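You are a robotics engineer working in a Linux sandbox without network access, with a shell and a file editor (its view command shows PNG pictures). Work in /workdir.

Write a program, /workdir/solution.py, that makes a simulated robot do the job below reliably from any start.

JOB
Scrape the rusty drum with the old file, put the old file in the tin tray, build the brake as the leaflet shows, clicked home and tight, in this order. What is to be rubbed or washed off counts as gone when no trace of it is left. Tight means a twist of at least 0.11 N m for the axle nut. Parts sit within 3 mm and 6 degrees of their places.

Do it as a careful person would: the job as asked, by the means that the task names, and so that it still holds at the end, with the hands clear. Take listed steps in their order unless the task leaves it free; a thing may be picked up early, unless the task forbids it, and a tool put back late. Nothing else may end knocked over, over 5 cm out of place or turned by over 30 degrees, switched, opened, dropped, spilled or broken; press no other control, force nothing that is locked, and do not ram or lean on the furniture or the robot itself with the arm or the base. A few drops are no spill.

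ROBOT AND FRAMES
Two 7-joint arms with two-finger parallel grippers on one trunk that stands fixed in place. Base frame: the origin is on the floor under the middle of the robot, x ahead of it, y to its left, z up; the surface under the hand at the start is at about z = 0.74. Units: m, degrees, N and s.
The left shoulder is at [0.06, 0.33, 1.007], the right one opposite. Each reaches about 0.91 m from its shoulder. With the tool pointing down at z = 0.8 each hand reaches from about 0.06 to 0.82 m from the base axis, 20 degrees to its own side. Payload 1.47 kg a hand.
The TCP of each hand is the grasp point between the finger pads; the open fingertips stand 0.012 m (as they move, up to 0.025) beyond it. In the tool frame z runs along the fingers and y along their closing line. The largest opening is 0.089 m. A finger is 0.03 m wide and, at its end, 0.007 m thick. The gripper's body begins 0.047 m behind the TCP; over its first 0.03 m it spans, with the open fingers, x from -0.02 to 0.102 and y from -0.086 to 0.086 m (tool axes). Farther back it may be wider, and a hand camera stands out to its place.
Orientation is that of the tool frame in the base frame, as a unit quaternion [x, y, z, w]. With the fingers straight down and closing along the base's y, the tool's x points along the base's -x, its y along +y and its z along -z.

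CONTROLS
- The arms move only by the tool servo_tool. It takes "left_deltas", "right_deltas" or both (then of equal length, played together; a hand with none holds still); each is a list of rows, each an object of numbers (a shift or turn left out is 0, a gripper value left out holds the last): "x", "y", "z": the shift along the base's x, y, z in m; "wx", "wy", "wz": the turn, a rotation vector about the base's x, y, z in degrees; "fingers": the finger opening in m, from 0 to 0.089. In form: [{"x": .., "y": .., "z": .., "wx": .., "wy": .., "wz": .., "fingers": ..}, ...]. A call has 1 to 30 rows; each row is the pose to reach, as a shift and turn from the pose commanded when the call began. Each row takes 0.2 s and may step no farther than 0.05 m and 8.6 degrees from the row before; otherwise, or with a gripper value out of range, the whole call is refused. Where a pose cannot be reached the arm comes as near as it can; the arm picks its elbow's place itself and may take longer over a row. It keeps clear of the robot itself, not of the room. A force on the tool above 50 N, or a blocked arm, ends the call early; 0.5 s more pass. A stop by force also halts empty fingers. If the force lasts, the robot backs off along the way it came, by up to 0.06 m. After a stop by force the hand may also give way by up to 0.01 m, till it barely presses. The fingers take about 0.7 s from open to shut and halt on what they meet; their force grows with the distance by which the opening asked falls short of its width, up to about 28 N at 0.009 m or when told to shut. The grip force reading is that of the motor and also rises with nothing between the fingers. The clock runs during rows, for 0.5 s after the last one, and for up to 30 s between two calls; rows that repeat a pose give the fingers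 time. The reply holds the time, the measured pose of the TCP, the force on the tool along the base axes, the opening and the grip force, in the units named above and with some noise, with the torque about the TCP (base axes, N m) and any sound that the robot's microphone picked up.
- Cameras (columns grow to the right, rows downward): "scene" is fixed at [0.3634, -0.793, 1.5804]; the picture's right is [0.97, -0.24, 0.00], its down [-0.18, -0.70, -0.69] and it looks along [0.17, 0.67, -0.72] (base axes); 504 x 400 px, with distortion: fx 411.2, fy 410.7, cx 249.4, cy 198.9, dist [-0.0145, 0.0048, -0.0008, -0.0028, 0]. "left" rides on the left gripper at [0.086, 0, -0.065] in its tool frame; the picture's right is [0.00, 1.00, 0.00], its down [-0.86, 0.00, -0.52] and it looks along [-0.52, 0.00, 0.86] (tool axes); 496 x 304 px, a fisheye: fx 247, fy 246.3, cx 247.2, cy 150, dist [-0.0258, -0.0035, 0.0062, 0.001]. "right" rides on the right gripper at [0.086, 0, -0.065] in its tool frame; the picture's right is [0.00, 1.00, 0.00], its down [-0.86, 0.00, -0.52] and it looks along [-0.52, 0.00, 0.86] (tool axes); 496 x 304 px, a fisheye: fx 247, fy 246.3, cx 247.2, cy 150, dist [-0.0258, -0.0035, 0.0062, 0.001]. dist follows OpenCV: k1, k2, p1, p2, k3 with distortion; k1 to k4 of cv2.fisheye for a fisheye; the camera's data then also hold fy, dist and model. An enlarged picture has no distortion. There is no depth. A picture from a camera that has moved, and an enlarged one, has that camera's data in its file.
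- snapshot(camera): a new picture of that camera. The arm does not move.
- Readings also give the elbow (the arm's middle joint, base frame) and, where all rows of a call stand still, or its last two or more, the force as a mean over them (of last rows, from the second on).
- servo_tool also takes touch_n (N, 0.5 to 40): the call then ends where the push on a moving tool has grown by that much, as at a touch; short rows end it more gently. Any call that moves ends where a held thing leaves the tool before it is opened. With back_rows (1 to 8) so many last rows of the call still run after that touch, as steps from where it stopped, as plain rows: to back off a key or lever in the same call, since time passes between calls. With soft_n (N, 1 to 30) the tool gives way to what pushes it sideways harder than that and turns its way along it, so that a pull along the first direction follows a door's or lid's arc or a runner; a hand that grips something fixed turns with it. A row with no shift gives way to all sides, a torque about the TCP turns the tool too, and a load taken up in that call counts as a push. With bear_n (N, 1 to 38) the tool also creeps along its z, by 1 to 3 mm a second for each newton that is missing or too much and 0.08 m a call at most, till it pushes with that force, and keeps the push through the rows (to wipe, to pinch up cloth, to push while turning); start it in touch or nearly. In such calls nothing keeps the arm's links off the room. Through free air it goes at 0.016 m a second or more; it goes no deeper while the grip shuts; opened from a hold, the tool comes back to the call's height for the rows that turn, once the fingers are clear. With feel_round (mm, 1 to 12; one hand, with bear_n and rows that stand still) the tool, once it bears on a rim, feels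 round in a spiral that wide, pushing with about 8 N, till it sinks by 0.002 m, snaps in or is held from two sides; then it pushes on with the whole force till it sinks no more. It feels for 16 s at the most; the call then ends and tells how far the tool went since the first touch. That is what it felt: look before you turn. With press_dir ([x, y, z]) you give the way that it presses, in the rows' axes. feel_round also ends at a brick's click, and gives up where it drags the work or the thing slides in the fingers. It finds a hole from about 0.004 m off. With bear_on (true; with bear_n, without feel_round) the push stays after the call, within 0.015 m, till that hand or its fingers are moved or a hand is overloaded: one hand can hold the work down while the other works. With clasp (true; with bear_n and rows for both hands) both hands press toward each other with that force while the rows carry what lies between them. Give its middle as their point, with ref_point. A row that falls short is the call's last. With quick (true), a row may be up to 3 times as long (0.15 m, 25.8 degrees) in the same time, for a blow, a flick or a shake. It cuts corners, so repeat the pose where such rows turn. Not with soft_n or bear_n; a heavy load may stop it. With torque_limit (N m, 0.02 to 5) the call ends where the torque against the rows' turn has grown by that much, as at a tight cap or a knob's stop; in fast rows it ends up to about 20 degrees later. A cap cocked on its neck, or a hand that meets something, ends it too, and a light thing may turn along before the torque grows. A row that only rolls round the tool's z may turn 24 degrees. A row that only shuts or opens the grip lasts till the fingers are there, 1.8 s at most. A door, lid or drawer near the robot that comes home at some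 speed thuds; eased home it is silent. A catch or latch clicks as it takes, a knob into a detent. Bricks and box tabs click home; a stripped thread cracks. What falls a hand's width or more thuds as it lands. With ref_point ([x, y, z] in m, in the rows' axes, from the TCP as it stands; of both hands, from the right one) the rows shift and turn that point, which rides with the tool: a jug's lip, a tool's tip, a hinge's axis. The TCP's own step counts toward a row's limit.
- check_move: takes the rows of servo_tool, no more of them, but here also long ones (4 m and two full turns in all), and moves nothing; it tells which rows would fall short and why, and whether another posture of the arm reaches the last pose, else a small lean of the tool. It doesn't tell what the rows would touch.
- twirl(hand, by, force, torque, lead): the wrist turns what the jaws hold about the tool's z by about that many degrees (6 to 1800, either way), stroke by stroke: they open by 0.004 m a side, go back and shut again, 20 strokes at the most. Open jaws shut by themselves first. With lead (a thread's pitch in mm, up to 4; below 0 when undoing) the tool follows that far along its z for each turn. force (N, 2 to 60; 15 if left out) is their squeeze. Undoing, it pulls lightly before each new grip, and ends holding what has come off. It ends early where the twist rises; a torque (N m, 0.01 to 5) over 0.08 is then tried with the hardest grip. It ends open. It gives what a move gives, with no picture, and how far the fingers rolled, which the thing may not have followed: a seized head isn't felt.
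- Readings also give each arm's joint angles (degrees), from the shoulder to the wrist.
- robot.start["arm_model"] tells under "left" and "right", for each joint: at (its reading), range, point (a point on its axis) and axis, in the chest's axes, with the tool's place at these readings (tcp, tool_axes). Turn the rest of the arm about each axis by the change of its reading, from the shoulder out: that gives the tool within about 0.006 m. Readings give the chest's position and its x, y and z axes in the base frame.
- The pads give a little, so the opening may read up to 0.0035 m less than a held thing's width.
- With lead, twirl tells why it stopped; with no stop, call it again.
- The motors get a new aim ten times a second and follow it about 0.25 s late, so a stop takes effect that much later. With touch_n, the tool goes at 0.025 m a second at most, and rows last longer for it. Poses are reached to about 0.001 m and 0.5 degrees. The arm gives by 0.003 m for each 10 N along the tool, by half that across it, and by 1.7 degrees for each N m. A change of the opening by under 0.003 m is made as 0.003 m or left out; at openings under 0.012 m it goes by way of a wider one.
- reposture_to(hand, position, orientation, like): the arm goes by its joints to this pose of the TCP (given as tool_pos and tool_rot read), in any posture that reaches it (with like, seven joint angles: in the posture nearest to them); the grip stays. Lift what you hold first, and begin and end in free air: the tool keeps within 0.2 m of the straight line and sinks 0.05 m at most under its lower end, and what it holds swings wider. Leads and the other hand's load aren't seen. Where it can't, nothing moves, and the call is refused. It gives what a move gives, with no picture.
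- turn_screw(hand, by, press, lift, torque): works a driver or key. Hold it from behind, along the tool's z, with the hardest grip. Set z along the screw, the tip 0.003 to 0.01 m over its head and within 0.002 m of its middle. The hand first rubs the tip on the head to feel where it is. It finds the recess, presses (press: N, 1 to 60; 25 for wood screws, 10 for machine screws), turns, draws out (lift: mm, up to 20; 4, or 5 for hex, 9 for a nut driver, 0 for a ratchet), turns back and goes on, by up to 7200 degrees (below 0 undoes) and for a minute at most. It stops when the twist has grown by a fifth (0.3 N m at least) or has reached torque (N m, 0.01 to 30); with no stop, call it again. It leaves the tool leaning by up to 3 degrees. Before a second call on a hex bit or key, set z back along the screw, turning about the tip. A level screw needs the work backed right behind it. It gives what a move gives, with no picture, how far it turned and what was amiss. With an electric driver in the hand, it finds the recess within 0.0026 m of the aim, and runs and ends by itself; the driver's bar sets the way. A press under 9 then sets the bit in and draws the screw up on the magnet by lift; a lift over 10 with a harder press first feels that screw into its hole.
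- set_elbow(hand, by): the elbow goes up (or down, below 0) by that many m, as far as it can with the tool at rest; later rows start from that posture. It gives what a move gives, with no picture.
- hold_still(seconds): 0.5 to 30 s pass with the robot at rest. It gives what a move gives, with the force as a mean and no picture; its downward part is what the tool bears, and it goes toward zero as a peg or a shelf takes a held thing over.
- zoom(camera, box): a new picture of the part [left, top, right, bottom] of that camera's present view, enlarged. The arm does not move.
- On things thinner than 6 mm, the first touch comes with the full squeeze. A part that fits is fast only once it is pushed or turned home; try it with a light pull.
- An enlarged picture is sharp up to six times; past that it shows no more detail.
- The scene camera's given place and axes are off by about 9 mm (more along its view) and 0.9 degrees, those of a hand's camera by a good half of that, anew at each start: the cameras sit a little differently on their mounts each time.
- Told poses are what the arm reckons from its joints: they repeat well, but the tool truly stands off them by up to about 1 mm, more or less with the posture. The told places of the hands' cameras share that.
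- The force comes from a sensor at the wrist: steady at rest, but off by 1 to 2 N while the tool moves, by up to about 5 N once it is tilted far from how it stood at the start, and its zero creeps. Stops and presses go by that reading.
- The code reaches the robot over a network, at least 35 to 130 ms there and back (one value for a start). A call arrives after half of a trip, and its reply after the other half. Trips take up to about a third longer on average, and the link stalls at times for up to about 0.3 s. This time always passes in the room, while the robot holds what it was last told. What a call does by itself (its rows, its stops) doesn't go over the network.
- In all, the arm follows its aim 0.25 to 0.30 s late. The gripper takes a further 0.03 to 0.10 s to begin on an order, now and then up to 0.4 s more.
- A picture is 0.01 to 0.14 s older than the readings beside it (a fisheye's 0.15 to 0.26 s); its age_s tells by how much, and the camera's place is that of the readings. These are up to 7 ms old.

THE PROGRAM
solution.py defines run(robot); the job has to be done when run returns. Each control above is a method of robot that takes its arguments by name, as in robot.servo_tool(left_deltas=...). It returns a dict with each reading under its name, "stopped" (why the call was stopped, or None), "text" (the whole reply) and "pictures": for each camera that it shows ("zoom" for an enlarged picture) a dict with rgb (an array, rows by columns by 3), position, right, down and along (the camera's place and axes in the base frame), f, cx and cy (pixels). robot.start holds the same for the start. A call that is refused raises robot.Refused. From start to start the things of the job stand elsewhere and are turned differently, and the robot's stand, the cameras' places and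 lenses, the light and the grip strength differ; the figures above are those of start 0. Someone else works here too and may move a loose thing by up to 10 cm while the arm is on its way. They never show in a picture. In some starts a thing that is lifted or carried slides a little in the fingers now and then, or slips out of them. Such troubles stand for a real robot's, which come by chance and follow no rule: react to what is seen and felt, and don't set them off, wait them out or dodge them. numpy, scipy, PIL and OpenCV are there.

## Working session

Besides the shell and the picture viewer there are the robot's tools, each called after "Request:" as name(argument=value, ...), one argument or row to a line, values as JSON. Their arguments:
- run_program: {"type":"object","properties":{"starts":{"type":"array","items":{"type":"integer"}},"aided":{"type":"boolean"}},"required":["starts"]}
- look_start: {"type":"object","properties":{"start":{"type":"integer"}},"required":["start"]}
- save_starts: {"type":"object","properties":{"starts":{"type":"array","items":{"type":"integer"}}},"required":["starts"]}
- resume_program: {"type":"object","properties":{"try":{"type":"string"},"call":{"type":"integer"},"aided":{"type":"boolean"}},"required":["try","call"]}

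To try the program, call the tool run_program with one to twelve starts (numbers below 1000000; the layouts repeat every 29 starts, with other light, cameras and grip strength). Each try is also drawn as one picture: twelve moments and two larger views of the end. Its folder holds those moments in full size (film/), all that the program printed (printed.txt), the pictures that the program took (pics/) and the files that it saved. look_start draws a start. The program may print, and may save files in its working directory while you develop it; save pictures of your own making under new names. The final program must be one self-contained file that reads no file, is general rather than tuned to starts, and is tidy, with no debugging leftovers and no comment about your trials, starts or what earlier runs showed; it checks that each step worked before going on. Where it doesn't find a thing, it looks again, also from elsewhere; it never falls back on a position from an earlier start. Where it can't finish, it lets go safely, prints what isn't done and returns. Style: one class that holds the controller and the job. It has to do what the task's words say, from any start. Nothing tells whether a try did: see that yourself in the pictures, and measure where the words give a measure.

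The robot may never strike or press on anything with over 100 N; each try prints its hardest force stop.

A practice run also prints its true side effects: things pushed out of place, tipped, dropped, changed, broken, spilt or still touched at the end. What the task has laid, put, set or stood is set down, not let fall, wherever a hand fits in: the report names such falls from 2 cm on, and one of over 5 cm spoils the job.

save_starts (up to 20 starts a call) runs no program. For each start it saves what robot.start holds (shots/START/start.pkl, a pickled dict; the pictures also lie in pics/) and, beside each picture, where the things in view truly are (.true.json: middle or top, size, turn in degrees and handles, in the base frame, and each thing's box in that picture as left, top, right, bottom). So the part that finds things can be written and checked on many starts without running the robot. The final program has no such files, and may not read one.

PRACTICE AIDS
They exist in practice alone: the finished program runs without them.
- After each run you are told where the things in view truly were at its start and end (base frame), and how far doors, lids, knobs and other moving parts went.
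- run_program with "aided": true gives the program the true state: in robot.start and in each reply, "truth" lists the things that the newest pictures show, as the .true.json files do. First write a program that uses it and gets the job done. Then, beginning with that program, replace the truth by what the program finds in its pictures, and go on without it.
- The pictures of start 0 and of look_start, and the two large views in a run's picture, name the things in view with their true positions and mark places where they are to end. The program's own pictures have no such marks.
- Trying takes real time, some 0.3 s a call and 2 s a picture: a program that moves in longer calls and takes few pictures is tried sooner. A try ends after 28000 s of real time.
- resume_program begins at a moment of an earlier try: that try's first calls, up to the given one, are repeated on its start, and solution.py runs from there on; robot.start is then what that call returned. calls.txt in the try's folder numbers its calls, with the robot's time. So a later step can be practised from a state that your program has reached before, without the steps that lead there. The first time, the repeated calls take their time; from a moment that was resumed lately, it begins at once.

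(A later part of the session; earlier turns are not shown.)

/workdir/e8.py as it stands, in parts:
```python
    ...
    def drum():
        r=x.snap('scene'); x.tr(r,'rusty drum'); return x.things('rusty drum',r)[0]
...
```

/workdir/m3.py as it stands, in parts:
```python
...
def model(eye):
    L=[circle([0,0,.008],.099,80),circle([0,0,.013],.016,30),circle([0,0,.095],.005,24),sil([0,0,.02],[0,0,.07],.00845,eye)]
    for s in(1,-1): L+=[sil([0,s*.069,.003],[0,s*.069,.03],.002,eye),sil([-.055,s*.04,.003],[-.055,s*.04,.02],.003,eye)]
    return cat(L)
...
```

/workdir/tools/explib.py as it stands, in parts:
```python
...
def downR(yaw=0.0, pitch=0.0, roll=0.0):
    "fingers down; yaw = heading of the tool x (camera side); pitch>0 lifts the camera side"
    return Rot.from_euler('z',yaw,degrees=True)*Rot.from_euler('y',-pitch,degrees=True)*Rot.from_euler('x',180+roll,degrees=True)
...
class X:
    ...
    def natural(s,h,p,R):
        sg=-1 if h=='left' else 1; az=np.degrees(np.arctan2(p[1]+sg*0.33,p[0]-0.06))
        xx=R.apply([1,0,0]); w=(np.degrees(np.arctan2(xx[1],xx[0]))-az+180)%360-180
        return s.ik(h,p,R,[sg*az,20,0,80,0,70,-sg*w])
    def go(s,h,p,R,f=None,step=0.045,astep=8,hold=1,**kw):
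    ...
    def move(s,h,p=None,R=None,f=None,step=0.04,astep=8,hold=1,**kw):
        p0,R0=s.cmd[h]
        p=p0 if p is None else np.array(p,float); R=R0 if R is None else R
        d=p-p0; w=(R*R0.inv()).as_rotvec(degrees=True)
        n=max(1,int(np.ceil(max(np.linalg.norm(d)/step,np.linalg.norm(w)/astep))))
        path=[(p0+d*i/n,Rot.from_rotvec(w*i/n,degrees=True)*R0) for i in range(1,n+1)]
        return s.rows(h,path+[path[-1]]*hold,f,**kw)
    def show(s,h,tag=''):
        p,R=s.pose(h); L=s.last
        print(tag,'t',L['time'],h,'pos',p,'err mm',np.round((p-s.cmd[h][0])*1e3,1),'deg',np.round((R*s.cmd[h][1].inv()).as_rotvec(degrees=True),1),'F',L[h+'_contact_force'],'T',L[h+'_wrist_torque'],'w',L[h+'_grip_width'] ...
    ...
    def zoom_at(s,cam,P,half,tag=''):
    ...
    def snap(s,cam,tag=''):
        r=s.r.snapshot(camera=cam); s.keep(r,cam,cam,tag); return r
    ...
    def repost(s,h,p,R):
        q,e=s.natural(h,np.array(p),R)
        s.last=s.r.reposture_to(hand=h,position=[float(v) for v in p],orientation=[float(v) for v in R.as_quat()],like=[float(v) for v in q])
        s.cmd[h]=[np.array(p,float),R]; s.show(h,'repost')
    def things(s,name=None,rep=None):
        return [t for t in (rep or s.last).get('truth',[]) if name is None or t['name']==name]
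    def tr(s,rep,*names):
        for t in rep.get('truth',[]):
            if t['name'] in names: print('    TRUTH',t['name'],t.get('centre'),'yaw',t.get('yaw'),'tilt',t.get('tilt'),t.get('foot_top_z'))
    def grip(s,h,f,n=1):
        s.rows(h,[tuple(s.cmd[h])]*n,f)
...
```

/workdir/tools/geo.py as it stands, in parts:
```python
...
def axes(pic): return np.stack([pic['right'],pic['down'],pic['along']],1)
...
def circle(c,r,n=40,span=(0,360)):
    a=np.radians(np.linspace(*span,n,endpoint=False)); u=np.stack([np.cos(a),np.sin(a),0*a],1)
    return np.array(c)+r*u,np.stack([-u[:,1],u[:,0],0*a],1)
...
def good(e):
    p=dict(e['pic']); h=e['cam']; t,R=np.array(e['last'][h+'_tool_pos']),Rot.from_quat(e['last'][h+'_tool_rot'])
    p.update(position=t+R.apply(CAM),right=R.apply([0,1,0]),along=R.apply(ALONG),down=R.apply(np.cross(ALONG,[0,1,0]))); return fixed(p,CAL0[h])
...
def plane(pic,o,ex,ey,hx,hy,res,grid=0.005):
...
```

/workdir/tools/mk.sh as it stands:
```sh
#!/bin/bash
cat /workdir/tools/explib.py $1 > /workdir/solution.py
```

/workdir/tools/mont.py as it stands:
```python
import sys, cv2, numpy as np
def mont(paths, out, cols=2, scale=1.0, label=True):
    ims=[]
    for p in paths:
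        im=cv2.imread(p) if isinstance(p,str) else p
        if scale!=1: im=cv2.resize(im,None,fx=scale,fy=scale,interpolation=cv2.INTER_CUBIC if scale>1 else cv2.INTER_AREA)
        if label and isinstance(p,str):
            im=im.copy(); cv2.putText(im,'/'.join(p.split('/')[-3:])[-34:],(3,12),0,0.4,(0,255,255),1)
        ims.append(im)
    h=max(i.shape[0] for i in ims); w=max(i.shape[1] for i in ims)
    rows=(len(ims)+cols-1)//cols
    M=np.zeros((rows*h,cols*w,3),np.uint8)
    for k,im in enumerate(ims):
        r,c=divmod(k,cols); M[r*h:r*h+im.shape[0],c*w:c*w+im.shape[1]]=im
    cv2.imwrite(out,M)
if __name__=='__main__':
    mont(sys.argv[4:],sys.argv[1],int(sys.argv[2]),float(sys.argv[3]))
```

View /workdir/runs/018_start0/film.png

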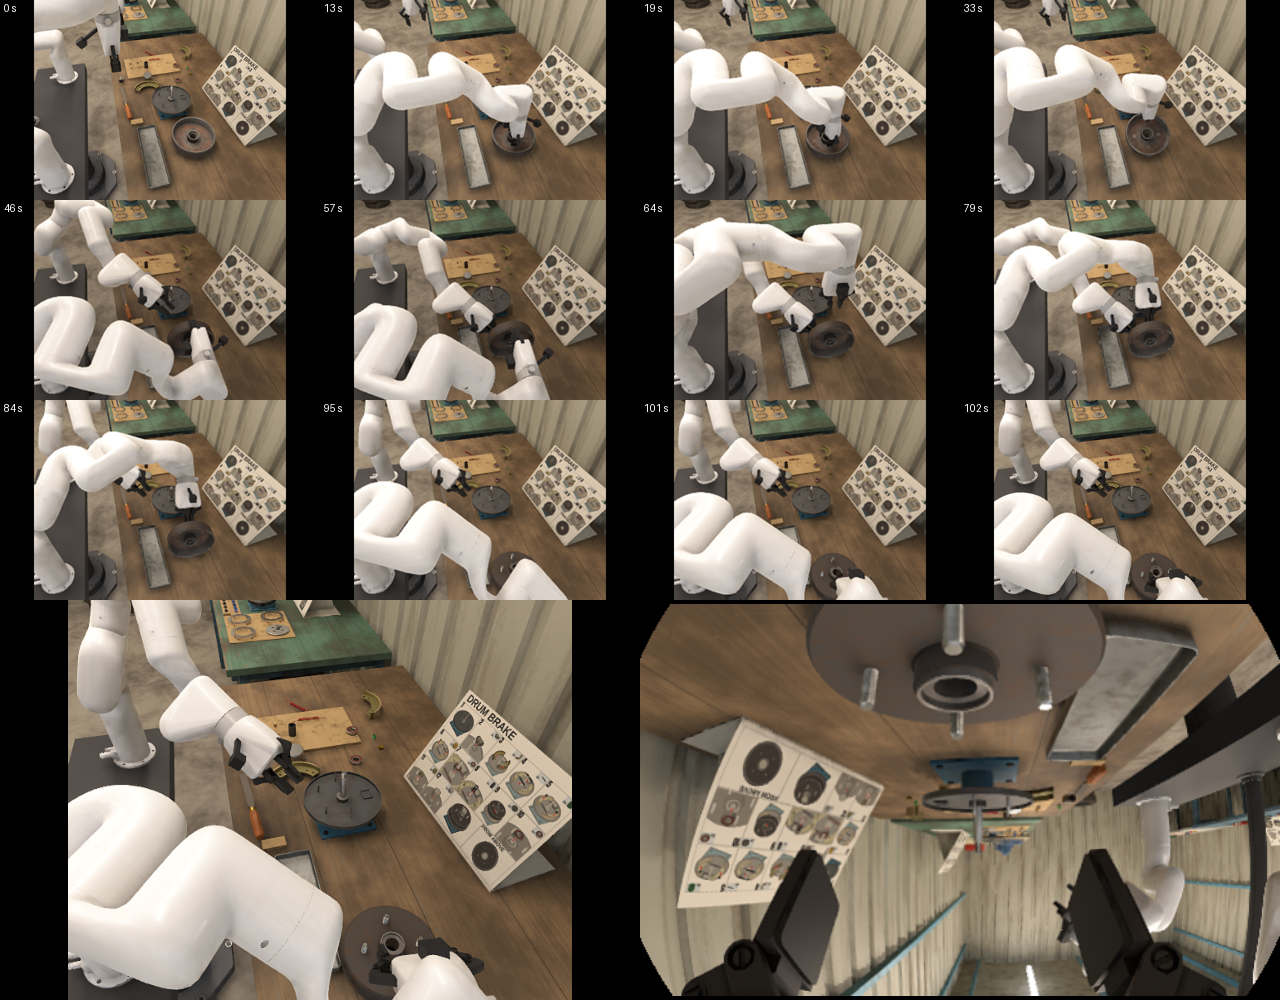

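```bash
cd /workdir
tail -8 runs/018_start0/calls.txt; python3 - <<'EOF'
import sys; sys.path.insert(0,'tools')
from geo import *
from mont import mont
log=pickle.load(open('runs/007_start0/log.pkl','rb'))
for i in (48,49,50,51,52,53,55,56,58,61,64,67,69,71): 
    e=log[i]; p=good(e); print(i,e['tag'],e['cam'],p['rgb'].shape,round(p['f']),p['position'],p['along'], e['pic'].get('age_s'))
ims=[]
for i,c in ((51,[0.383,0.226,0.751]),(52,[0.383,0.226,0.751])):
    ims.append(plane(good(log[i]),c,[0,-1,0],[1,0,0],0.04,0.04,0.00016))
for i,c in ((55,[0.625,0.371,0.757]),):
    ims.append(plane(good(log[i]),c,[0,-1,0],[1,0,0],0.07,0.07,0.00028,0.01))
mont(ims,'view/a.png',3,1)
EOF
```

```text
60 93.2 s servo_tool
61 95.3 s servo_tool
62 96.7 s servo_tool
63 97.8 s hold_still
64 99.9 s servo_tool
65 101.2 s servo_tool
66 102.4 s servo_tool
67 102.5 s snapshot
48 shoe left (496, 496, 3) 502 [0.4585 0.226  0.9163] [ 0.2921 -0.5198 -0.8028] 0.168
49 shoe left (496, 496, 3) 504 [0.5262 0.1211 0.9572] [-0.0342  0.0055 -0.9994] 0.162
50 shoe left (496, 496, 3) 504 [0.5181 0.0138 0.9267] [ 0.0063  0.5255 -0.8508] 0.177
51 cyl left (496, 496, 3) 1238 [0.328  0.321  0.8966] [ 0.2936 -0.5212 -0.8013] 0.164
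52 cyl left (496, 496, 3) 1237 [0.3824 0.1289 0.9052] [ 0.0048  0.5279 -0.8493] 0.177
53 hd left (496, 496, 3) 1850 [0.3325 0.469  0.876 ] [ 0.2955 -0.5242 -0.7987] 0.16
55 rs1 left (496, 496, 3) 617 [0.6182 0.4086 0.9349] [ 0.0287 -0.2029 -0.9788] 0.181
56 rs1 left (496, 496, 3) 618 [0.6317 0.3707 0.9389] [-0.0322  0.0029 -0.9995] 0.151
58 rs2 left (496, 496, 3) 621 [0.6004 0.5114 0.9294] [ 0.0327 -0.2039 -0.9784] 0.18
61 spacer left (496, 496, 3) 1455 [0.4987 0.401  0.917 ] [ 0.2944 -0.5276 -0.7968] 0.184
64 cap left (496, 496, 3) 1070 [0.485  0.2922 0.9086] [ 0.2955 -0.5227 -0.7997] 0.165
67 bear left (496, 496, 3) 1448 [0.7251 0.1403 0.9274] [-0.0303  0.0059 -0.9995] 0.156
69 nut left (496, 496, 3) 1850 [0.7077 0.0716 0.968 ] [-0.0303  0.0029 -0.9995] 0.16
71 ret left (496, 496, 3) 1850 [0.7228 0.1309 0.9656] [-0.4462 -0.2304 -0.8648] 0.16
```

View /workdir/view/a.png

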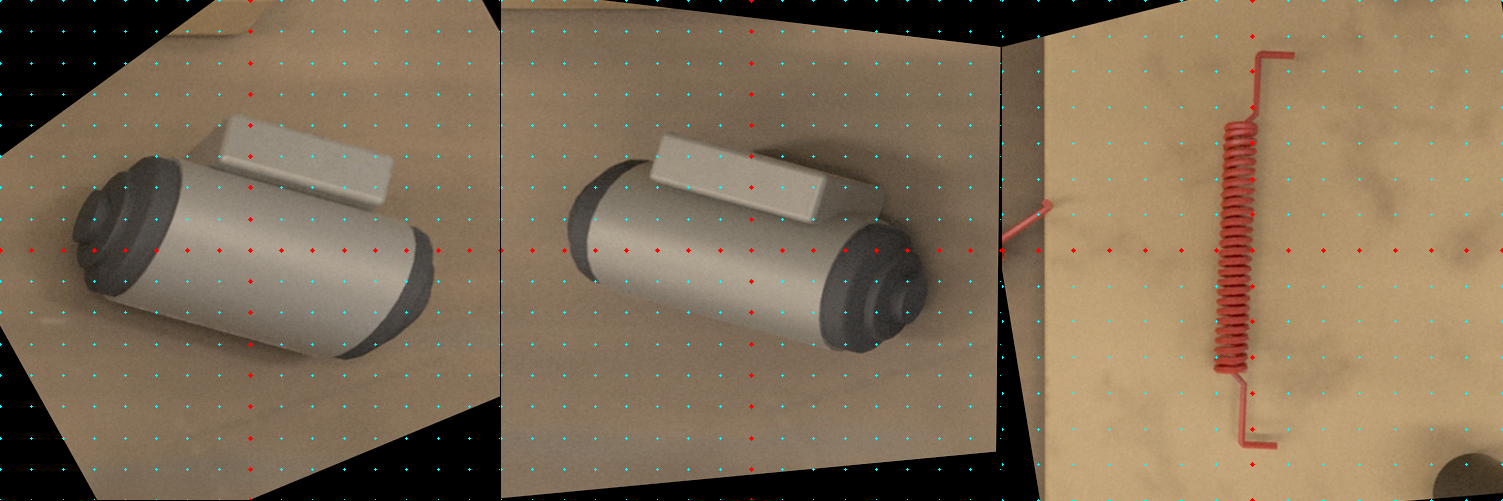

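```bash
mkdir -p /workdir/src; cd /workdir; cat > src/10_geom.py <<'EOF'


# ---------------------------------------------------------------- geometry

X, Y, Z = np.eye(3)


def unit(v):
    v = np.asarray(v, float)
    return v / np.maximum(np.linalg.norm(v, axis=-1, keepdims=True), 1e-12)


def norm(v):
    return np.linalg.norm(v, axis=-1)


def compass(degrees):
    """Level unit vectors with these headings."""
    a = np.radians(degrees)
    return np.stack([np.cos(a), np.sin(a), 0 * a], -1)


def heading(v):
    return np.degrees(np.arctan2(v[..., 1], v[..., 0]))


def angle(a, b):
    return np.degrees(np.arccos(np.clip((unit(a) * unit(b)).sum(-1), -1, 1)))


def wrap(degrees, period=360):
    return (degrees + period / 2) % period - period / 2


def shift(*xyz):
    """Pose (4 x 4, mm) that only shifts."""
    pose = np.eye(4)
    pose[:3, 3] = np.hstack(xyz)
    return pose


def turn(rotvec, about=(0, 0, 0)):
    """Pose that turns by a rotation vector (degrees) about a point."""
    pose = np.eye(4)
    pose[:3, :3] = cv2.Rodrigues(np.radians(np.asarray(rotvec, float)))[0]
    pose[:3, 3] = about - pose[:3, :3] @ about
    return pose


def frame(z, x=X, origin=(0, 0, 0)):
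    """Pose with this z axis and its x axis as near to x as it can be."""
    z = unit(z)
    y = np.cross(z, x)
    y = unit(y if norm(y) > 1e-6 else np.cross(z, np.roll(x, 1)))
    pose = shift(origin)
    pose[:3, :3] = np.stack([np.cross(y, z), y, z], 1)
    return pose


def placed(pose, origin):
    """The same orientation at another place."""
    return shift(origin - pose[:3, 3]) @ pose


def inv(pose):
    back = np.eye(4)
    back[:3, :3] = pose[:3, :3].T
    back[:3, 3] = -pose[:3, 3] @ pose[:3, :3]
    return back


def apply(pose, points):
    return np.asarray(points, float) @ pose[:3, :3].T + pose[:3, 3]


def twist(a, b):
    """Rotation vector (degrees, base axes) that takes pose a to pose b."""
    return Rotation.from_matrix(b[:3, :3] @ a[:3, :3].T).as_rotvec(degrees=True)


def nudged(pose, step):
    """Pose shifted by step[:3] and turned by step[3:], both in its own axes."""
    return pose @ shift(step[:3]) @ turn(step[3:6])


def grid(*axes):
    return np.stack(np.meshgrid(*axes, indexing="ij"), -1).reshape(-1, len(axes)).astype(float)


def spaced(low, high, step):
    return np.linspace(low, high, max(2, int(np.ceil((high - low) / step)) + 1))


def downward(yaw, pitch=0, roll=0):
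    """Fingers down, camera toward yaw; pitch tips the fingers toward the camera's side."""
    return turn(yaw * Z) @ turn(-pitch * Y) @ turn((180 + roll) * X)
EOF
cat > src/20_shapes.py <<'EOF'


# ---------------------------------------------------------------- shapes
# A shape is a dict of lists: "solids" (inside tests), "edges" (point, tangent),
# "walls" (round faces, whose outline depends on the eye) and "skin" (surface points).


def ring(centre, radius, step, span=180):
    count = max(10, int(np.radians(2 * span) * radius / step))
    out = compass((np.arange(count) + 0.5) * 2 * span / count - span)
    return dict(edges=[np.hstack([centre + radius * out, np.cross(Z, out)])])


def line(a, b, step):
    a, b = np.array(a, float), np.array(b, float)
    count = max(1, round(norm(b - a) / step))
    along = (np.arange(count)[:, None] + 0.5) / count
    return dict(edges=[np.hstack([a + (b - a) * along, np.tile(unit(b - a), (count, 1))])])


def join(*shapes):
    return {key: sum((s.get(key, []) for s in shapes), []) for key in ("solids", "edges", "walls", "skin")}


def moved(pose, shape):
    shape, back = join(shape), inv(pose)
    return dict(
        solids=[lambda p, inside=inside: inside(apply(back, p)) for inside in shape["solids"]],
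        edges=[np.hstack([apply(pose, e[:, :3]), e[:, 3:] @ pose[:3, :3].T]) for e in shape["edges"]],
        walls=[(pose @ own, *rest) for own, *rest in shape["walls"]],
        skin=[apply(pose, s) for s in shape["skin"]])


def lathe(profile, step, span=180, creases=None):
    """Solid made by turning a closed (radius, height) profile about z, by span to either side."""
    corners = np.array(profile, float)
    low, cell = corners.min(0) - 0.3, 0.1
    section = np.zeros(((corners.max(0) + 0.4 - low) / cell).astype(int)[::-1], np.uint8)
    cv2.fillPoly(section, [np.round((corners - low) / cell).astype(np.int32)], 1)

    def inside(p):
        col = np.clip((np.hypot(p[..., 0], p[..., 1]) - low[0]) / cell + 0.5, 0, section.shape[1] - 1)
        row = np.clip((p[..., 2] - low[1]) / cell + 0.5, 0, section.shape[0] - 1)
        hit = section[row.astype(int), col.astype(int)] > 0
        return hit if span == 180 else hit & (np.abs(heading(p)) < span)

    pieces = [dict(solids=[inside])]
    for i, (a, b) in enumerate(zip(corners, np.roll(corners, -1, 0))):
        if a[0] > 0 and (creases is None or i in creases):
            pieces.append(ring(a[1] * Z, a[0], step, span))
        if b[1] - a[1] > step / 2 and a[0] > 0:
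            pieces.append(dict(walls=[(np.eye(4), a, b, span, round((b[1] - a[1]) / step + 0.01))]))
        if span < 180:
            pieces += [line(a[0] * out + a[1] * Z, b[0] * out + b[1] * Z, step)
                       for out in compass(np.array([-span, span]))]
        for along in spaced(0, norm(b - a), 3)[:-1]:
            radius, height = a + unit(b - a) * along
            pieces.append(dict(skin=[ring(height * Z, radius, 3, span)["edges"][0][:, :3]]))
    return join(*pieces)


def tube(inner, outer, bottom, top, step, **more):
    return lathe([(inner, bottom), (outer, bottom), (outer, top), (inner, top)], step, **more)


def rod(a, b, radius, step, **more):
    a, b = np.array(a, float), np.array(b, float)
    return moved(frame(b - a, origin=a), tube(0, radius, 0, norm(b - a), step, **more))


def block(low, high, step):
    low, high = np.array(low, float), np.array(high, float)
    corners = grid(*zip(low, high))
    points = grid(*(spaced(a, b, 3) for a, b in zip(low, high)))
    return join(dict(solids=[lambda p: ((p > low) & (p < high)).all(-1)],
                     skin=[points[((points == low) | (points == high)).any(1)]]),
                *(line(a, b, step) for a in corners for b in corners
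                  if (a != b).sum() == 1 and (b >= a).all()))


def finished(*pieces):
    shape = join(*pieces)
    shape.update(edges=np.vstack(shape["edges"]), skin=np.vstack(shape["skin"]))
    shape["radius"] = norm(shape["skin"]).max()
    return shape


def hidden(shape, points, eye):
    """Which points the shape hides from the eye (all in the shape's axes)."""
    far = shape["radius"] + min(norm(points).max(), 2 * shape["radius"])
    reach = np.geomspace(2.5, far + 2, int(24 + far / 5)) - 2
    ray = points[:, None] + unit(eye - points)[:, None] * reach[:, None]
    return np.any([inside(ray).any(1) for inside in shape["solids"]], 0)


def outline(shape, eye):
    """The edge samples (point, tangent) of a shape that show from the eye."""
    edges, lifts = [shape["edges"]], [0 * shape["edges"][:, :3]]
    for pose, a, b, span, count in shape["walls"]:
        own = apply(inv(pose), eye)
        slope = (b[0] - a[0]) / (b[1] - a[1])
        cosine = (a[0] + slope * (own[2] - a[1])) / max(np.hypot(*own[:2]), 1e-6)
        if abs(cosine) > 0.9:
            continue
        for side in wrap(heading(own) + np.degrees(np.arccos(cosine)) * np.array([-1, 1])):
            if abs(side) <= span:
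                out = compass(side)
                ends = apply(pose, [a[0] * out + a[1] * Z, b[0] * out + b[1] * Z])
                edges += line(*ends, norm(ends[1] - ends[0]) / count)["edges"]
                lifts.append(np.tile(0.3 * pose[:3, :3] @ out, (count, 1)))
    edges = np.vstack(edges)
    return edges[~hidden(shape, edges[:, :3] + np.vstack(lifts), eye)]


def make_shapes():
    """The things of the job, in mm, each with z up as it sits in the finished brake."""
    both = (-1, 1)
    hexagon = 10.97 * compass(np.arange(7) * 60.0)
    boot = [(0, 18), (11, 18), (11, 20), (10.3, 22), (7.5, 22.5), (7, 25), (4, 25), (4, 27), (0, 27)]
    return dict(
        bearing=finished(tube(8.6, 20, -6, 6, 2.5),
                         *(ring(6 * s * Z, r, 2.5) for s in both for r in (12, 17))),
        spacer=finished(tube(8.8, 12, -20, 20, 2)),
        coil=finished(tube(4.5, 6.75, -7, 7, 1.2)),
        retainer=finished(lathe([(2.5, -4), (8, -4), (8, 4), (3.5, 4), (2.5, 3)], 1.2)),
        nut=finished(tube(6.2, 13, -6, -3.4, 1.8), tube(6.2, 9.8, -3.4, 6, 1.8, creases=[3]),
                     *(line(a + z * Z, b + z * Z, 1.8) for a, b in zip(hexagon, hexagon[1:]) for z in (-3.4, 6)),
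                     *(line(a - 3.4 * Z, a + 6 * Z, 1.8) for a in hexagon[1:])),
        cap=finished(lathe([(24, -18), (26, -18), (26, 14), (22, 18), (0, 18), (0, 15), (24, 13)], 3,
                           creases=[0, 1, 2, 3])),
        cylinder=finished(rod(-18 * Y, 18 * Y, 11, 2), block((-10, -13, -16), (10, 13, -8.5), 2),
                          *(moved(frame(s * Y), lathe(boot, 2, creases=[7])) for s in both)),
        spring=finished(rod(-35 * Y, 35 * Y, 4.6, 3, creases=[]),
                        *(rod((0, 38 * s, -4), (0, 55.9 * s, -4), 0.9, 1.5, creases=[]) for s in both),
                        *(rod((0, 55 * s, -4), (0, 55 * s, -13.7), 0.9, 1, creases=[]) for s in both)),
        shoe=finished(tube(83, 85, 0, 30, 5, span=61), tube(85, 89, 0, 30, 5, span=52, creases=[1, 2]),
                      tube(57, 83, 13, 16, 5, span=61, creases=[0, 3]),
                      *(ring((x, y * s, 16), r, 1.5) for s in both for x, y, r in ((55, 40, 2.6), (40, 55, 3.5))),
                      ring((69, 0, 16), 2.6, 1.5)),
    )
EOF
cat > src/30_vision.py <<'EOF'


# ---------------------------------------------------------------- pictures
# A view is a dict: "rgb", "pose" (of the camera: x right, y down, z along), "f" and "c" (pixels).


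def project(view, points):
    q = (points - view["pose"][:3, 3]) @ view["pose"][:3, :3]
    return q[..., :2] / np.maximum(q[..., 2:], 1) * view["f"] + view["c"]


def sample(image, pixels):
    """Bilinear look-up at any array of pixel places; zero outside the image."""
    flat = np.asarray(pixels, np.float32).reshape(-1, 2)
    padded = np.zeros((-(-len(flat) // 2048) * 2048, 2), np.float32)
    padded[:len(flat)] = flat
    values = cv2.remap(image, padded.reshape(-1, 2048, 2), None, cv2.INTER_LINEAR)
    return values.reshape(len(padded), -1)[:len(flat)].reshape(*np.shape(pixels)[:-1], -1)


def traced(view, edges):
    """Pixel places and pixel normals of edge samples."""
    pixels = project(view, edges[..., :3])
    tangent = unit(project(view, edges[..., :3] + 0.1 * edges[..., 3:]) - pixels)
    return pixels, tangent[..., ::-1] * [1, -1]


def carried(pose, edges):
    return np.hstack([apply(pose, edges[:, :3]), edges[:, 3:] @ pose[:3, :3].T])


def nearest_edges(view, edges, reach):
    """For each edge sample the best picture edge within reach pixels: place, normal, weight."""
    if "root" not in view:
        view["root"] = np.sqrt(view["rgb"].astype(np.float32) + 4)
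    pixels, normal = traced(view, edges)
    across = np.arange(-np.ceil(reach) - 1.5, np.ceil(reach) + 1.6, 0.5)
    spots = pixels[:, None] + normal[:, None] * across[:, None]
    aside = normal[:, None, ::-1] * [1.5, -1.5]
    profile = sum(sample(view["root"], spots + k * aside) for k in (-1, 0, 1)) / 3
    slope, across = norm(profile[:, 4:] - profile[:, :-4]), across[3:-3]
    before, here, after = slope[:, :-2], slope[:, 1:-1], slope[:, 2:]
    peaks = (here >= before) * (here >= after) * here
    best = np.arange(len(edges)), np.argmax(np.sqrt(peaks) * np.exp(-0.6 * (across / reach) ** 2), 1)
    bend = np.minimum(before[best] - 2 * here[best] + after[best], -1e-6)
    offset = across[best[1]] + 0.25 * np.clip((before[best] - after[best]) / bend, -1, 1)
    within = ((pixels > reach + 4) & (pixels < np.array(view["rgb"].shape[1::-1]) - reach - 4)).all(1)
    return pixels + normal * offset[:, None], normal, within * np.clip(peaks[best] / 0.8, 0, 1)


def settle(model, guess, spread, reaches):
    """Least-squares fit of numbers to picture edges.

    model(numbers) gives (view, edges) pairs; spread tells how far each number may be off.
    """
    numbers, spread = np.array(guess, float), np.array(spread, float)
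    for reach in reaches:
        pairs = model(numbers)
        scale = [view["f"] / norm(edges[:, :3].mean(0) - view["pose"][:3, 3]) for view, edges in pairs]
        spans = [max(1.5, reach * s) for s in scale]
        found = [nearest_edges(view, edges, span) for (view, edges), span in zip(pairs, spans)]

        def misses(pairs):
            return np.concatenate([((project(view, edges[:, :3]) - pixels) * normal).sum(1)
                                   for (view, edges), (pixels, normal, _) in zip(pairs, found)])

        miss = misses(pairs)
        slopes = np.stack([(misses(model(numbers + 1e-3 * e)) - miss) / 1e-3 for e in np.eye(len(numbers))], 1)
        trust = np.concatenate([weight for _, _, weight in found])
        width = 0.35 * np.repeat(spans, [len(edges) for _, edges in pairs])
        step = np.zeros(len(numbers))
        for _ in range(5):
            weighted = slopes.T * (trust / (1 + ((miss + slopes @ step) / width) ** 2) ** 2 / width ** 2 / 8)
            step = -np.linalg.solve(weighted @ slopes + np.diag(spread ** -2),
                                    weighted @ miss + (numbers - guess) / spread ** 2)
        numbers += step
    return numbers


def showing(shape, pose, view):
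    """The shape's edge samples (in its own axes) that the view can show."""
    eye = view["pose"][:3, 3]
    edges = outline(shape, apply(inv(pose), eye))
    for other, where in view.get("screens", []):
        if len(edges):
            edges = edges[~hidden(other, apply(inv(where) @ pose, edges[:, :3]), apply(inv(where), eye))]
    pixels = project(view, apply(pose, edges[:, :3]))
    return edges[((pixels > 3) & (pixels < np.array(view["rgb"].shape[1::-1]) - 4)).all(1)]


def fit(shape, pose, views, spread=(3, 3, 3, 10, 10, 10), reaches=((1.6, 1.0), (0.6, 0.35, 0.2))):
    """The pose near the given one at which the shape's edges lie on those of the views."""
    for group in reaches:
        shown = [(view, edges) for view in views if len(edges := showing(shape, pose, view)) > 5]
        if shown:
            step = settle(lambda s: [(view, carried(nudged(pose, s), edges)) for view, edges in shown],
                          np.zeros(6), spread, group)
            pose = nudged(pose, step)
    return pose
EOF
cat > tools/dev.py <<'EOF'
import sys, glob, pickle, time, json
import numpy as np, cv2
from scipy.spatial.transform import Rotation
np.set_printoptions(precision=2,suppress=True,linewidth=170)
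for f in ('10_geom','20_shapes','30_vision'): exec(compile(open(f'/workdir/src/{f}.py').read(),f,'exec'))
sys.path.insert(0,'/workdir/tools')
from mont import mont
import geo
def asview(p):
    T=np.eye(4); T[:3,:3]=geo.axes(p); T[:3,3]=np.array(p['position'])*1e3
    return dict(rgb=p['rgb'],pose=T,f=p['f'],c=np.array([p['cx'],p['cy']]))
def overlay(view,items,scale=1.5,gamma=0.75):
    a=cv2.resize(np.ascontiguousarray(view['rgb'][...,::-1]),None,fx=scale,fy=scale,interpolation=cv2.INTER_CUBIC); a=(255*(a/255.)**gamma).astype(np.uint8)
    for k,(shape,pose) in enumerate(items):
        e=showing(shape,pose,view)
        for u,v in (project(view,apply(pose,e[:,:3]))+0.5)*scale-0.5:
            cv2.circle(a,(int(u*16),int(v*16)),18,[(0,255,0),(255,0,255),(255,255,0)][k%3],-1,cv2.LINE_AA,4)
    return a
EOF
cat > m10.py <<'EOF'
exec(open('tools/dev.py').read())
t=time.time(); S=make_shapes(); print(time.time()-t,{k:(len(v['edges']),len(v['skin'])) for k,v in S.items()})
log=pickle.load(open('runs/007_start0/log.pkl','rb'))
V=lambda *l:[asview(geo.good(log[i])) for i in l]
foot=compass(-15.)
G={'shoe':(V(48,49,50),shift(519,121,740)@turn(91*Z)@shift(-58,0,0)),
 'cylinder':(V(51,52),frame(-foot,Z,(380.6,226.6,751))),
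 'coil':(V(53,54),shift(382,384,747)),
 'spring':(V(55,56,57),frame(compass(87.),Z,(625,375,757))),
 'spring2':(V(58,59,60),frame(-Z,compass(34.),(607,473,747))),
 'spacer':(V(61,62,63),shift(554,305,772)),
 'cap':(V(64,65,66),frame([0,-0.27,0.96],X,(541,197,764))),
 'bearing':(V(67,68),shift(719,141,746)),
 'nut':(V(69,70),shift(701,71,746)@turn(0*Z)),
}
ims=[];out={}
for k,(views,p) in G.items():
    sh=S[k.rstrip('2')]; t=time.time()
    q=fit(sh,p,views,spread=(5,5,5,20,20,20),reaches=((4,3,2),(1.6,1.0),(0.6,0.35,0.2))); out[k]=q
    print(k,q[:3,3],'z',q[:3,2],'yaw',heading(q[:3,0]).round(1),round(time.time()-t,2))
    ims+=[overlay(v,[(sh,q)],0.75) for v in views[:2]]
mont(ims,'view/a.png',5,1); pickle.dump(out,open('poses0.pkl','wb'))
EOF
python3 m10.py
```

```text
Traceback (most recent call last):
  File "/workdir/m10.py", line 2, in <module>
    t=time.time(); S=make_shapes(); print(time.time()-t,{k:(len(v['edges']),len(v['skin'])) for k,v in S.items()})
                     ~~~~~~~~~~~^^
  File "20_shapes", line 133, in make_shapes
  File "20_shapes", line 83, in finished
ValueError: need at least one array to concatenate
```

View /workdir/view/a.png

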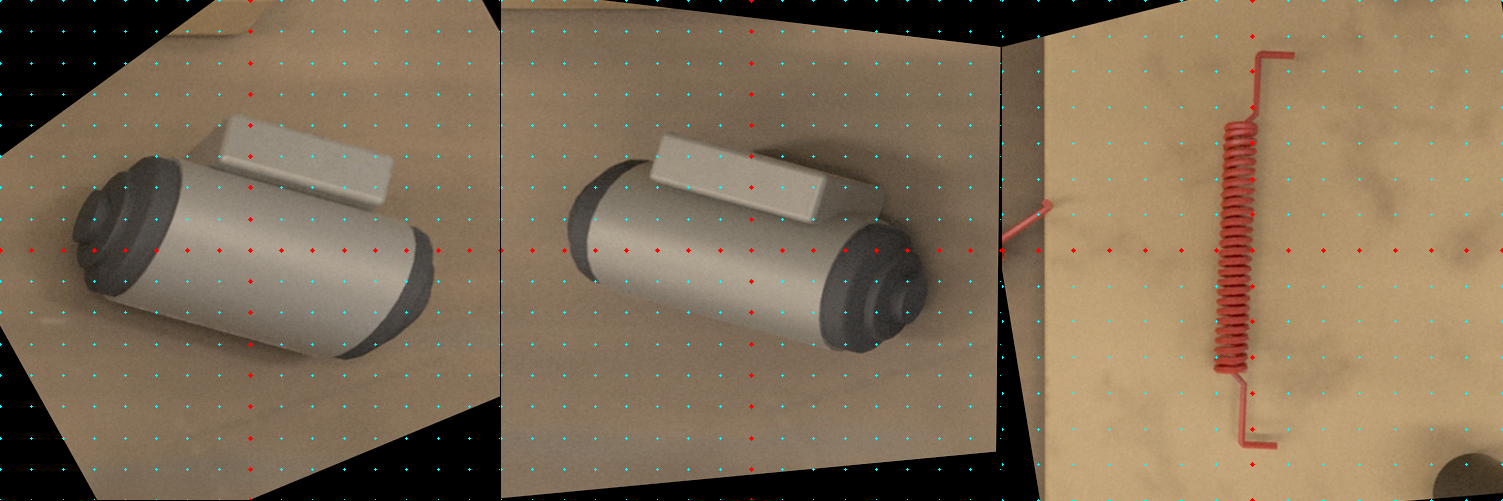

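```bash
cd /workdir; sed -i 's/shape.update(edges=np.vstack(shape\["edges"\]), skin/shape.update(edges=np.vstack([np.zeros((0, 6))] + shape["edges"]), skin/' src/20_shapes.py; python3 m10.py
```

```text
0.022799015045166016 {'bearing': (286, 469), 'spacer': (128, 687), 'coil': (116, 144), 'retainer': (126, 136), 'nut': (255, 348), 'cap': (204, 1729), 'cylinder': (200, 1137), 'spring': (0, 1000), 'shoe': (392, 3526)}
shoe [520.6723  63.2283 739.7287] z [-0.0047  0.0048  1.    ] yaw 90.8 0.05
cylinder [381.8276 226.2036 750.0316] z [-0.9651  0.2597  0.0328] yaw -10.8 0.03
coil [382.8625 385.15   746.8063] z [-0.0367 -0.0632  0.9973] yaw -0.1 0.02
spring [625.5852 375.7964 757.3352] z [0.042  0.9967 0.0689] yaw -97.9 0.04
spring2 [607.6028 474.3464 745.0724] z [ 0.0202 -0.0414 -0.9989] yaw 33.7 0.04
spacer [554.8928 305.4939 772.2332] z [-0.0005 -0.0065  1.    ] yaw 13.3 0.03
cap [541.5597 196.9948 764.1866] z [-0.0096 -0.2827  0.9591] yaw -5.8 0.03
bearing [719.0786 139.9126 747.4202] z [0.1297 0.061  0.9897] yaw 12.3 0.03
nut [702.0239  71.8999 745.7544] z [-0.0143  0.0154  0.9998] yaw -4.5 0.03
```

View /workdir/view/a.png

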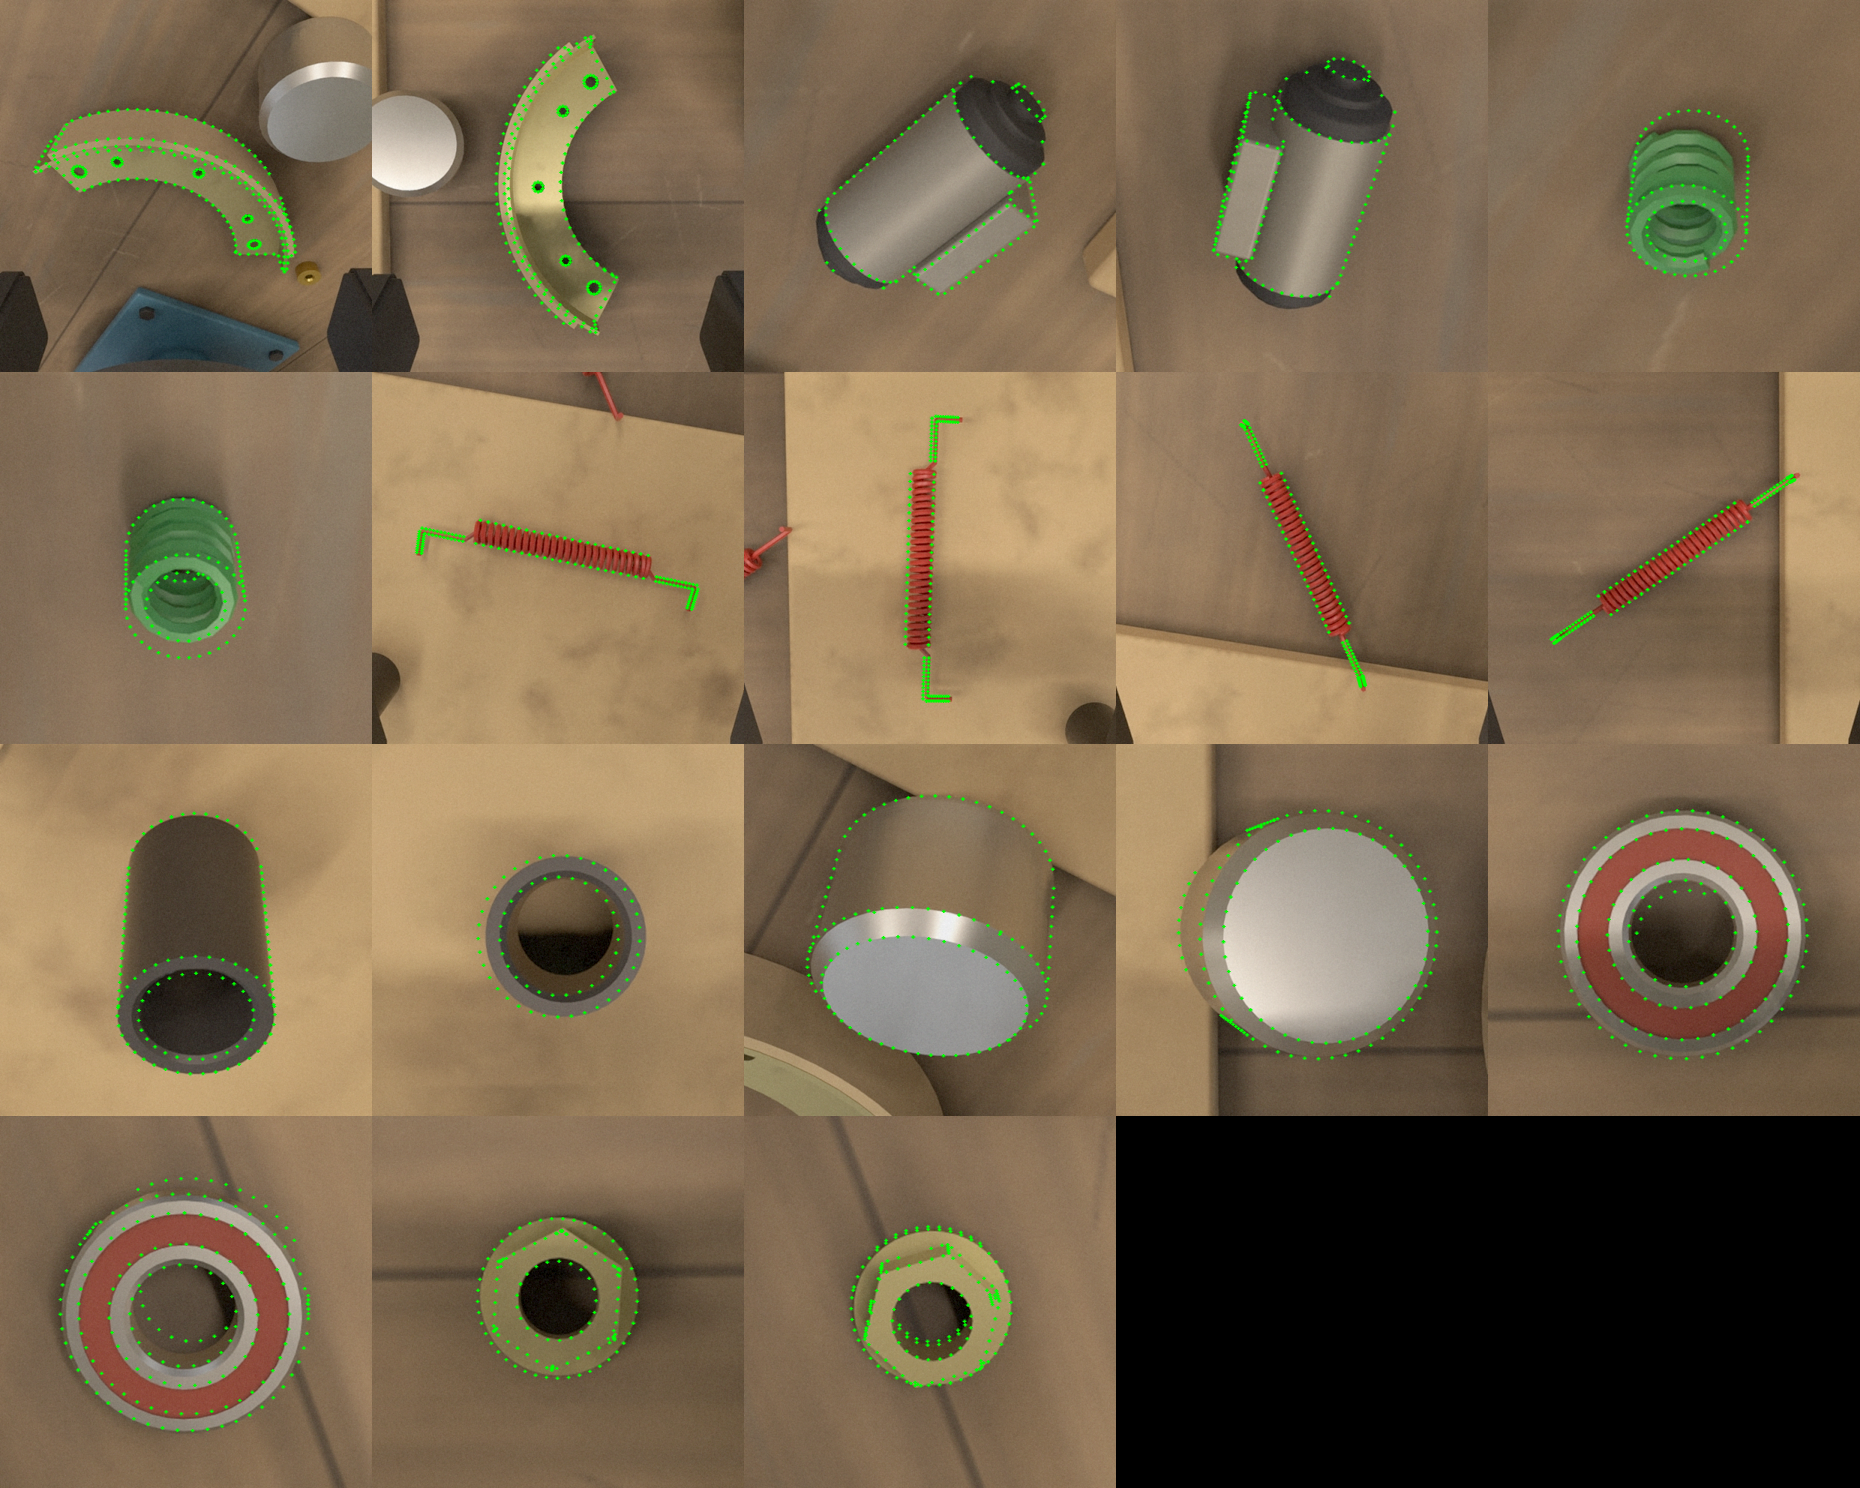

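```bash
cd /workdir; cat > m11.py <<'EOF'
exec(open('tools/explib.py').read())
class Fake: start={'left_tool_pos':[0,0,0],'left_tool_rot':[0,1,0,0],'right_tool_pos':[0,0,0],'right_tool_rot':[0,1,0,0]}
x=X(Fake)
for z in (0.76,0.83,0.90,0.95,1.0):
    out=[]
    for pitch in (0,5,10,15,20,30,45):
        lo,hi=0.5,0.95
        for _ in range(9):
            m=(lo+hi)/2; q,e=x.natural('left',np.array([0.06+m,0.33,z]),downR(0,pitch))
            if e<0.0005: lo=m; best=q
            else: hi=m
        out.append('%d:%.3f'%(pitch,lo))
    print(z,' '.join(out),best.round())
EOF
python3 m11.py; python3 - <<'EOF'
import pickle
s=pickle.load(open('/workdir/shots/0/start.pkl','rb')); print(s.keys()); print(s['text'][:200] if 'text' in s else '')
EOF
```

```text
0.76 0:0.725 5:0.746 10:0.766 15:0.786 20:0.803 30:0.834 45:0.865 [-0. 91.  0. 24.  0. 21.  0.]
0.83 0:0.721 5:0.743 10:0.765 15:0.785 20:0.804 30:0.838 45:0.874 [-0. 83.  0. 26.  0. 26.  0.]
0.9 0:0.710 5:0.733 10:0.755 15:0.777 20:0.797 30:0.835 45:0.877 [-0. 79.  0. 23.  0. 33.  0.]
0.95 0:0.697 5:0.720 10:0.743 15:0.765 20:0.787 30:0.827 45:0.874 [-0. 74.  0. 23.  0. 38.  0.]
1.0 0:0.679 5:0.703 10:0.728 15:0.750 20:0.773 30:0.816 45:0.867 [-0. 70.  0. 23.  0. 42.  0.]
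dict_keys(['stopped', 'text', 'time', 'left_tool_pos', 'left_tool_rot', 'left_contact_force', 'left_wrist_torque', 'left_grip_width', 'left_gripper_force', 'left_joint angles', 'left_elbow', 'right_tool_pos', 'right_tool_rot', 'right_contact_force', 'right_wrist_torque', 'right_grip_width', 'right_gripper_force', 'right_joint angles', 'right_elbow', 'chest position', 'chest axes', 'pictures', 'arm_model'])
time: 0.0
left_tool_pos: [0.4171, 0.2021, 1.1264]
left_tool_rot: [0.0, 1.0, 0.0, 0.001]
left_contact_force: [0.0, 0.0, 0.0]
left_wrist_torque: [0.0, 0.0, 0.0]
left_grip_width: 0.0888
left_gripper_forc
```

```bash
cd /workdir; cat >> tools/explib.py <<'EOF'
def tip(w): return 0.012+np.sqrt(0.055**2-(w/2-0.009)**2)-0.04204
PL=np.array([0.614,-0.0608,0.7993]); UP=np.array([0,0,1.0])
def tcp(point,R,w,d,xo=0): return np.array(point)-R.apply([xo,0,tip(w)-d])
def fine(x,h,p,R,n=2):
    for i in range(n):
        x.cmd[h]=list(x.pose(h)); x.move(h,p,R,hold=1)
def hop(x,h,p,R,f=None,z=0.97):
    a=x.cmd[h][0].copy()
    if a[2]<z-0.01: x.move(h,[a[0],a[1],z],force=None) if 0 else x.move(h,np.r_[a[:2]+0.0,min(z,a[2]+0.06)])
    sh=np.array([0.06,0.33 if h=='left' else -0.33]); 
    def inn(a):
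        d=a[:2]-sh; n=np.linalg.norm(d); return np.r_[sh+d*min(1,0.66/n),z]
    x.move(h,inn(x.cmd[h][0])); x.go(h,inn(np.array(p)),R,f=f,hold=0); x.move(h,p,R)
def say(x,h,tag):
    L=x.last; p,R=x.pose(h); print(tag,'t',L['time'],'rel',np.round((p-PL)*1e3,1),'F',L[h+'_contact_force'],'T',L[h+'_wrist_torque'],'w',L[h+'_grip_width'],L[h+'_gripper_force'],[l for l in L['text'].split('\n') if not l.startswith(('left_','right_','chest','time','left joints','right joints'))],flush=True)
def press(x,h,n,rows=8,tag='press',d=(0,0,-1),**kw):
    x.last=x.r.servo_tool(**{h+'_deltas':[{}]*rows},bear_n=n,press_dir=list(d),**kw); x.cmd[h]=list(x.pose(h)); say(x,h,'%s %g'%(tag,n))
def pick(x,h,point,R,w,d,xo=0,gap=0.012,tag='pick'):
    p=tcp(point,R,w,d,xo); hop(x,h,p+UP*0.05,R,f=min(0.089,w+gap)); fine(x,h,p+UP*0.012,R,1); x.move(h,p,R,touch_n=3); fine(x,h,p,R,1); x.grip(h,0); say(x,h,tag); x.move(h,p+UP*0.05); return p
def inhand(x,h,tag,half=0.04):
    p,R=x.pose(h); x.move(h,hold=1); x.zoom_at(h,p+R.apply([0,0,0.022]),half,tag)
def check(x,*names):
    r=x.snap('left','chk'); x.tr(r,*names)
EOF
cat > e9.py <<'EOF'
def main(x,robot):
    h='right'; c=np.array([0.592,-0.478,0.776])
    x.go(h,[0.55,-0.45,1.0],downR(-20))
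    for yaw,pitch in((0,31),(-20,75),(80,0),(-100,0),(20,70)):
        x.view(h,c,yaw,0.24,pitch=pitch); r=x.zoom_at(h,c,0.115,'flipped'); x.zoom_at(h,c+[0,0,0.03],0.045,'hub')
    x.tr(x.snap(h),'rusty drum')
    x.repost('right',[0.35,-0.42,1.05],downR(0))
    h='left'; x.repost(h,[0.40,0.25,1.0],downR(-15))
    c=np.array([0.3818,0.2262,0.7505]); pick(x,h,c,downR(-15,45),0.054,0.004,-0.005); inhand(x,h,'cyl')
    R=downR(0,-35); c=np.array([0.40,0.25,0.7575]); p=tcp(c,R,0.054,0.004,-0.005); x.move(h,p+UP*0.06,R); x.move(h,p+UP*0.006); x.move(h,p-UP*0.004,touch_n=2); say(x,h,'down'); print(x.pose(h)[0]-p)
    x.grip(h,0.07); x.move(h,p+UP*0.06); x.view(h,c,0,0.17,pitch=31); r=x.zoom_at(h,c,0.04,'cyl stands'); x.tr(r,'wheel cylinder'); t=x.things('wheel cylinder',r)[0]
    x.view(h,c,0,0.17,pitch=-10); x.zoom_at(h,c,0.04,'cyl stands'); x.view(h,c,80,0.17,pitch=-10); x.zoom_at(h,c,0.04,'cyl stands')
    c=np.r_[np.array(t['centre'][:2])+[0.0009,0.0006],0.756]; yaw=(t['yaw'])%180-90
    pick(x,h,c,downR(yaw,10),0.054,0.007); inhand(x,h,'cyl')
    R=downR(0,10); p=tcp(PL+[0.066,0,0.016],R,0.054,0.007); hop(x,h,p+UP*0.06,R); fine(x,h,p+UP*0.012,R); x.zoom_at(h,PL+[0.066,0,0.01],0.05,'cyl hover')
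    x.move(h,p-UP*0.004,touch_n=3); say(x,h,'touch'); print('vs plan',(x.pose(h)[0]-p)*1e3)
    for n in (6,12,18): press(x,h,n); print('vs plan',(x.pose(h)[0]-p)*1e3)
    x.move(h,x.cmd[h][0]+UP*0.012,touch_n=10); say(x,h,'pull'); print('vs plan',(x.pose(h)[0]-p)*1e3); r=x.zoom_at(h,PL+[0.066,0,0.01],0.05,'cyl pulled'); x.tr(r,'wheel cylinder')
    press(x,h,4,12)
    x.grip(h,0.07); x.move(h,p+UP*0.06); r=x.zoom_at(h,PL+[0.066,0,0.01],0.05,'cyl in'); x.tr(r,'wheel cylinder')
EOF
tools/mk.sh e9.py
```

```text
(no output)
```

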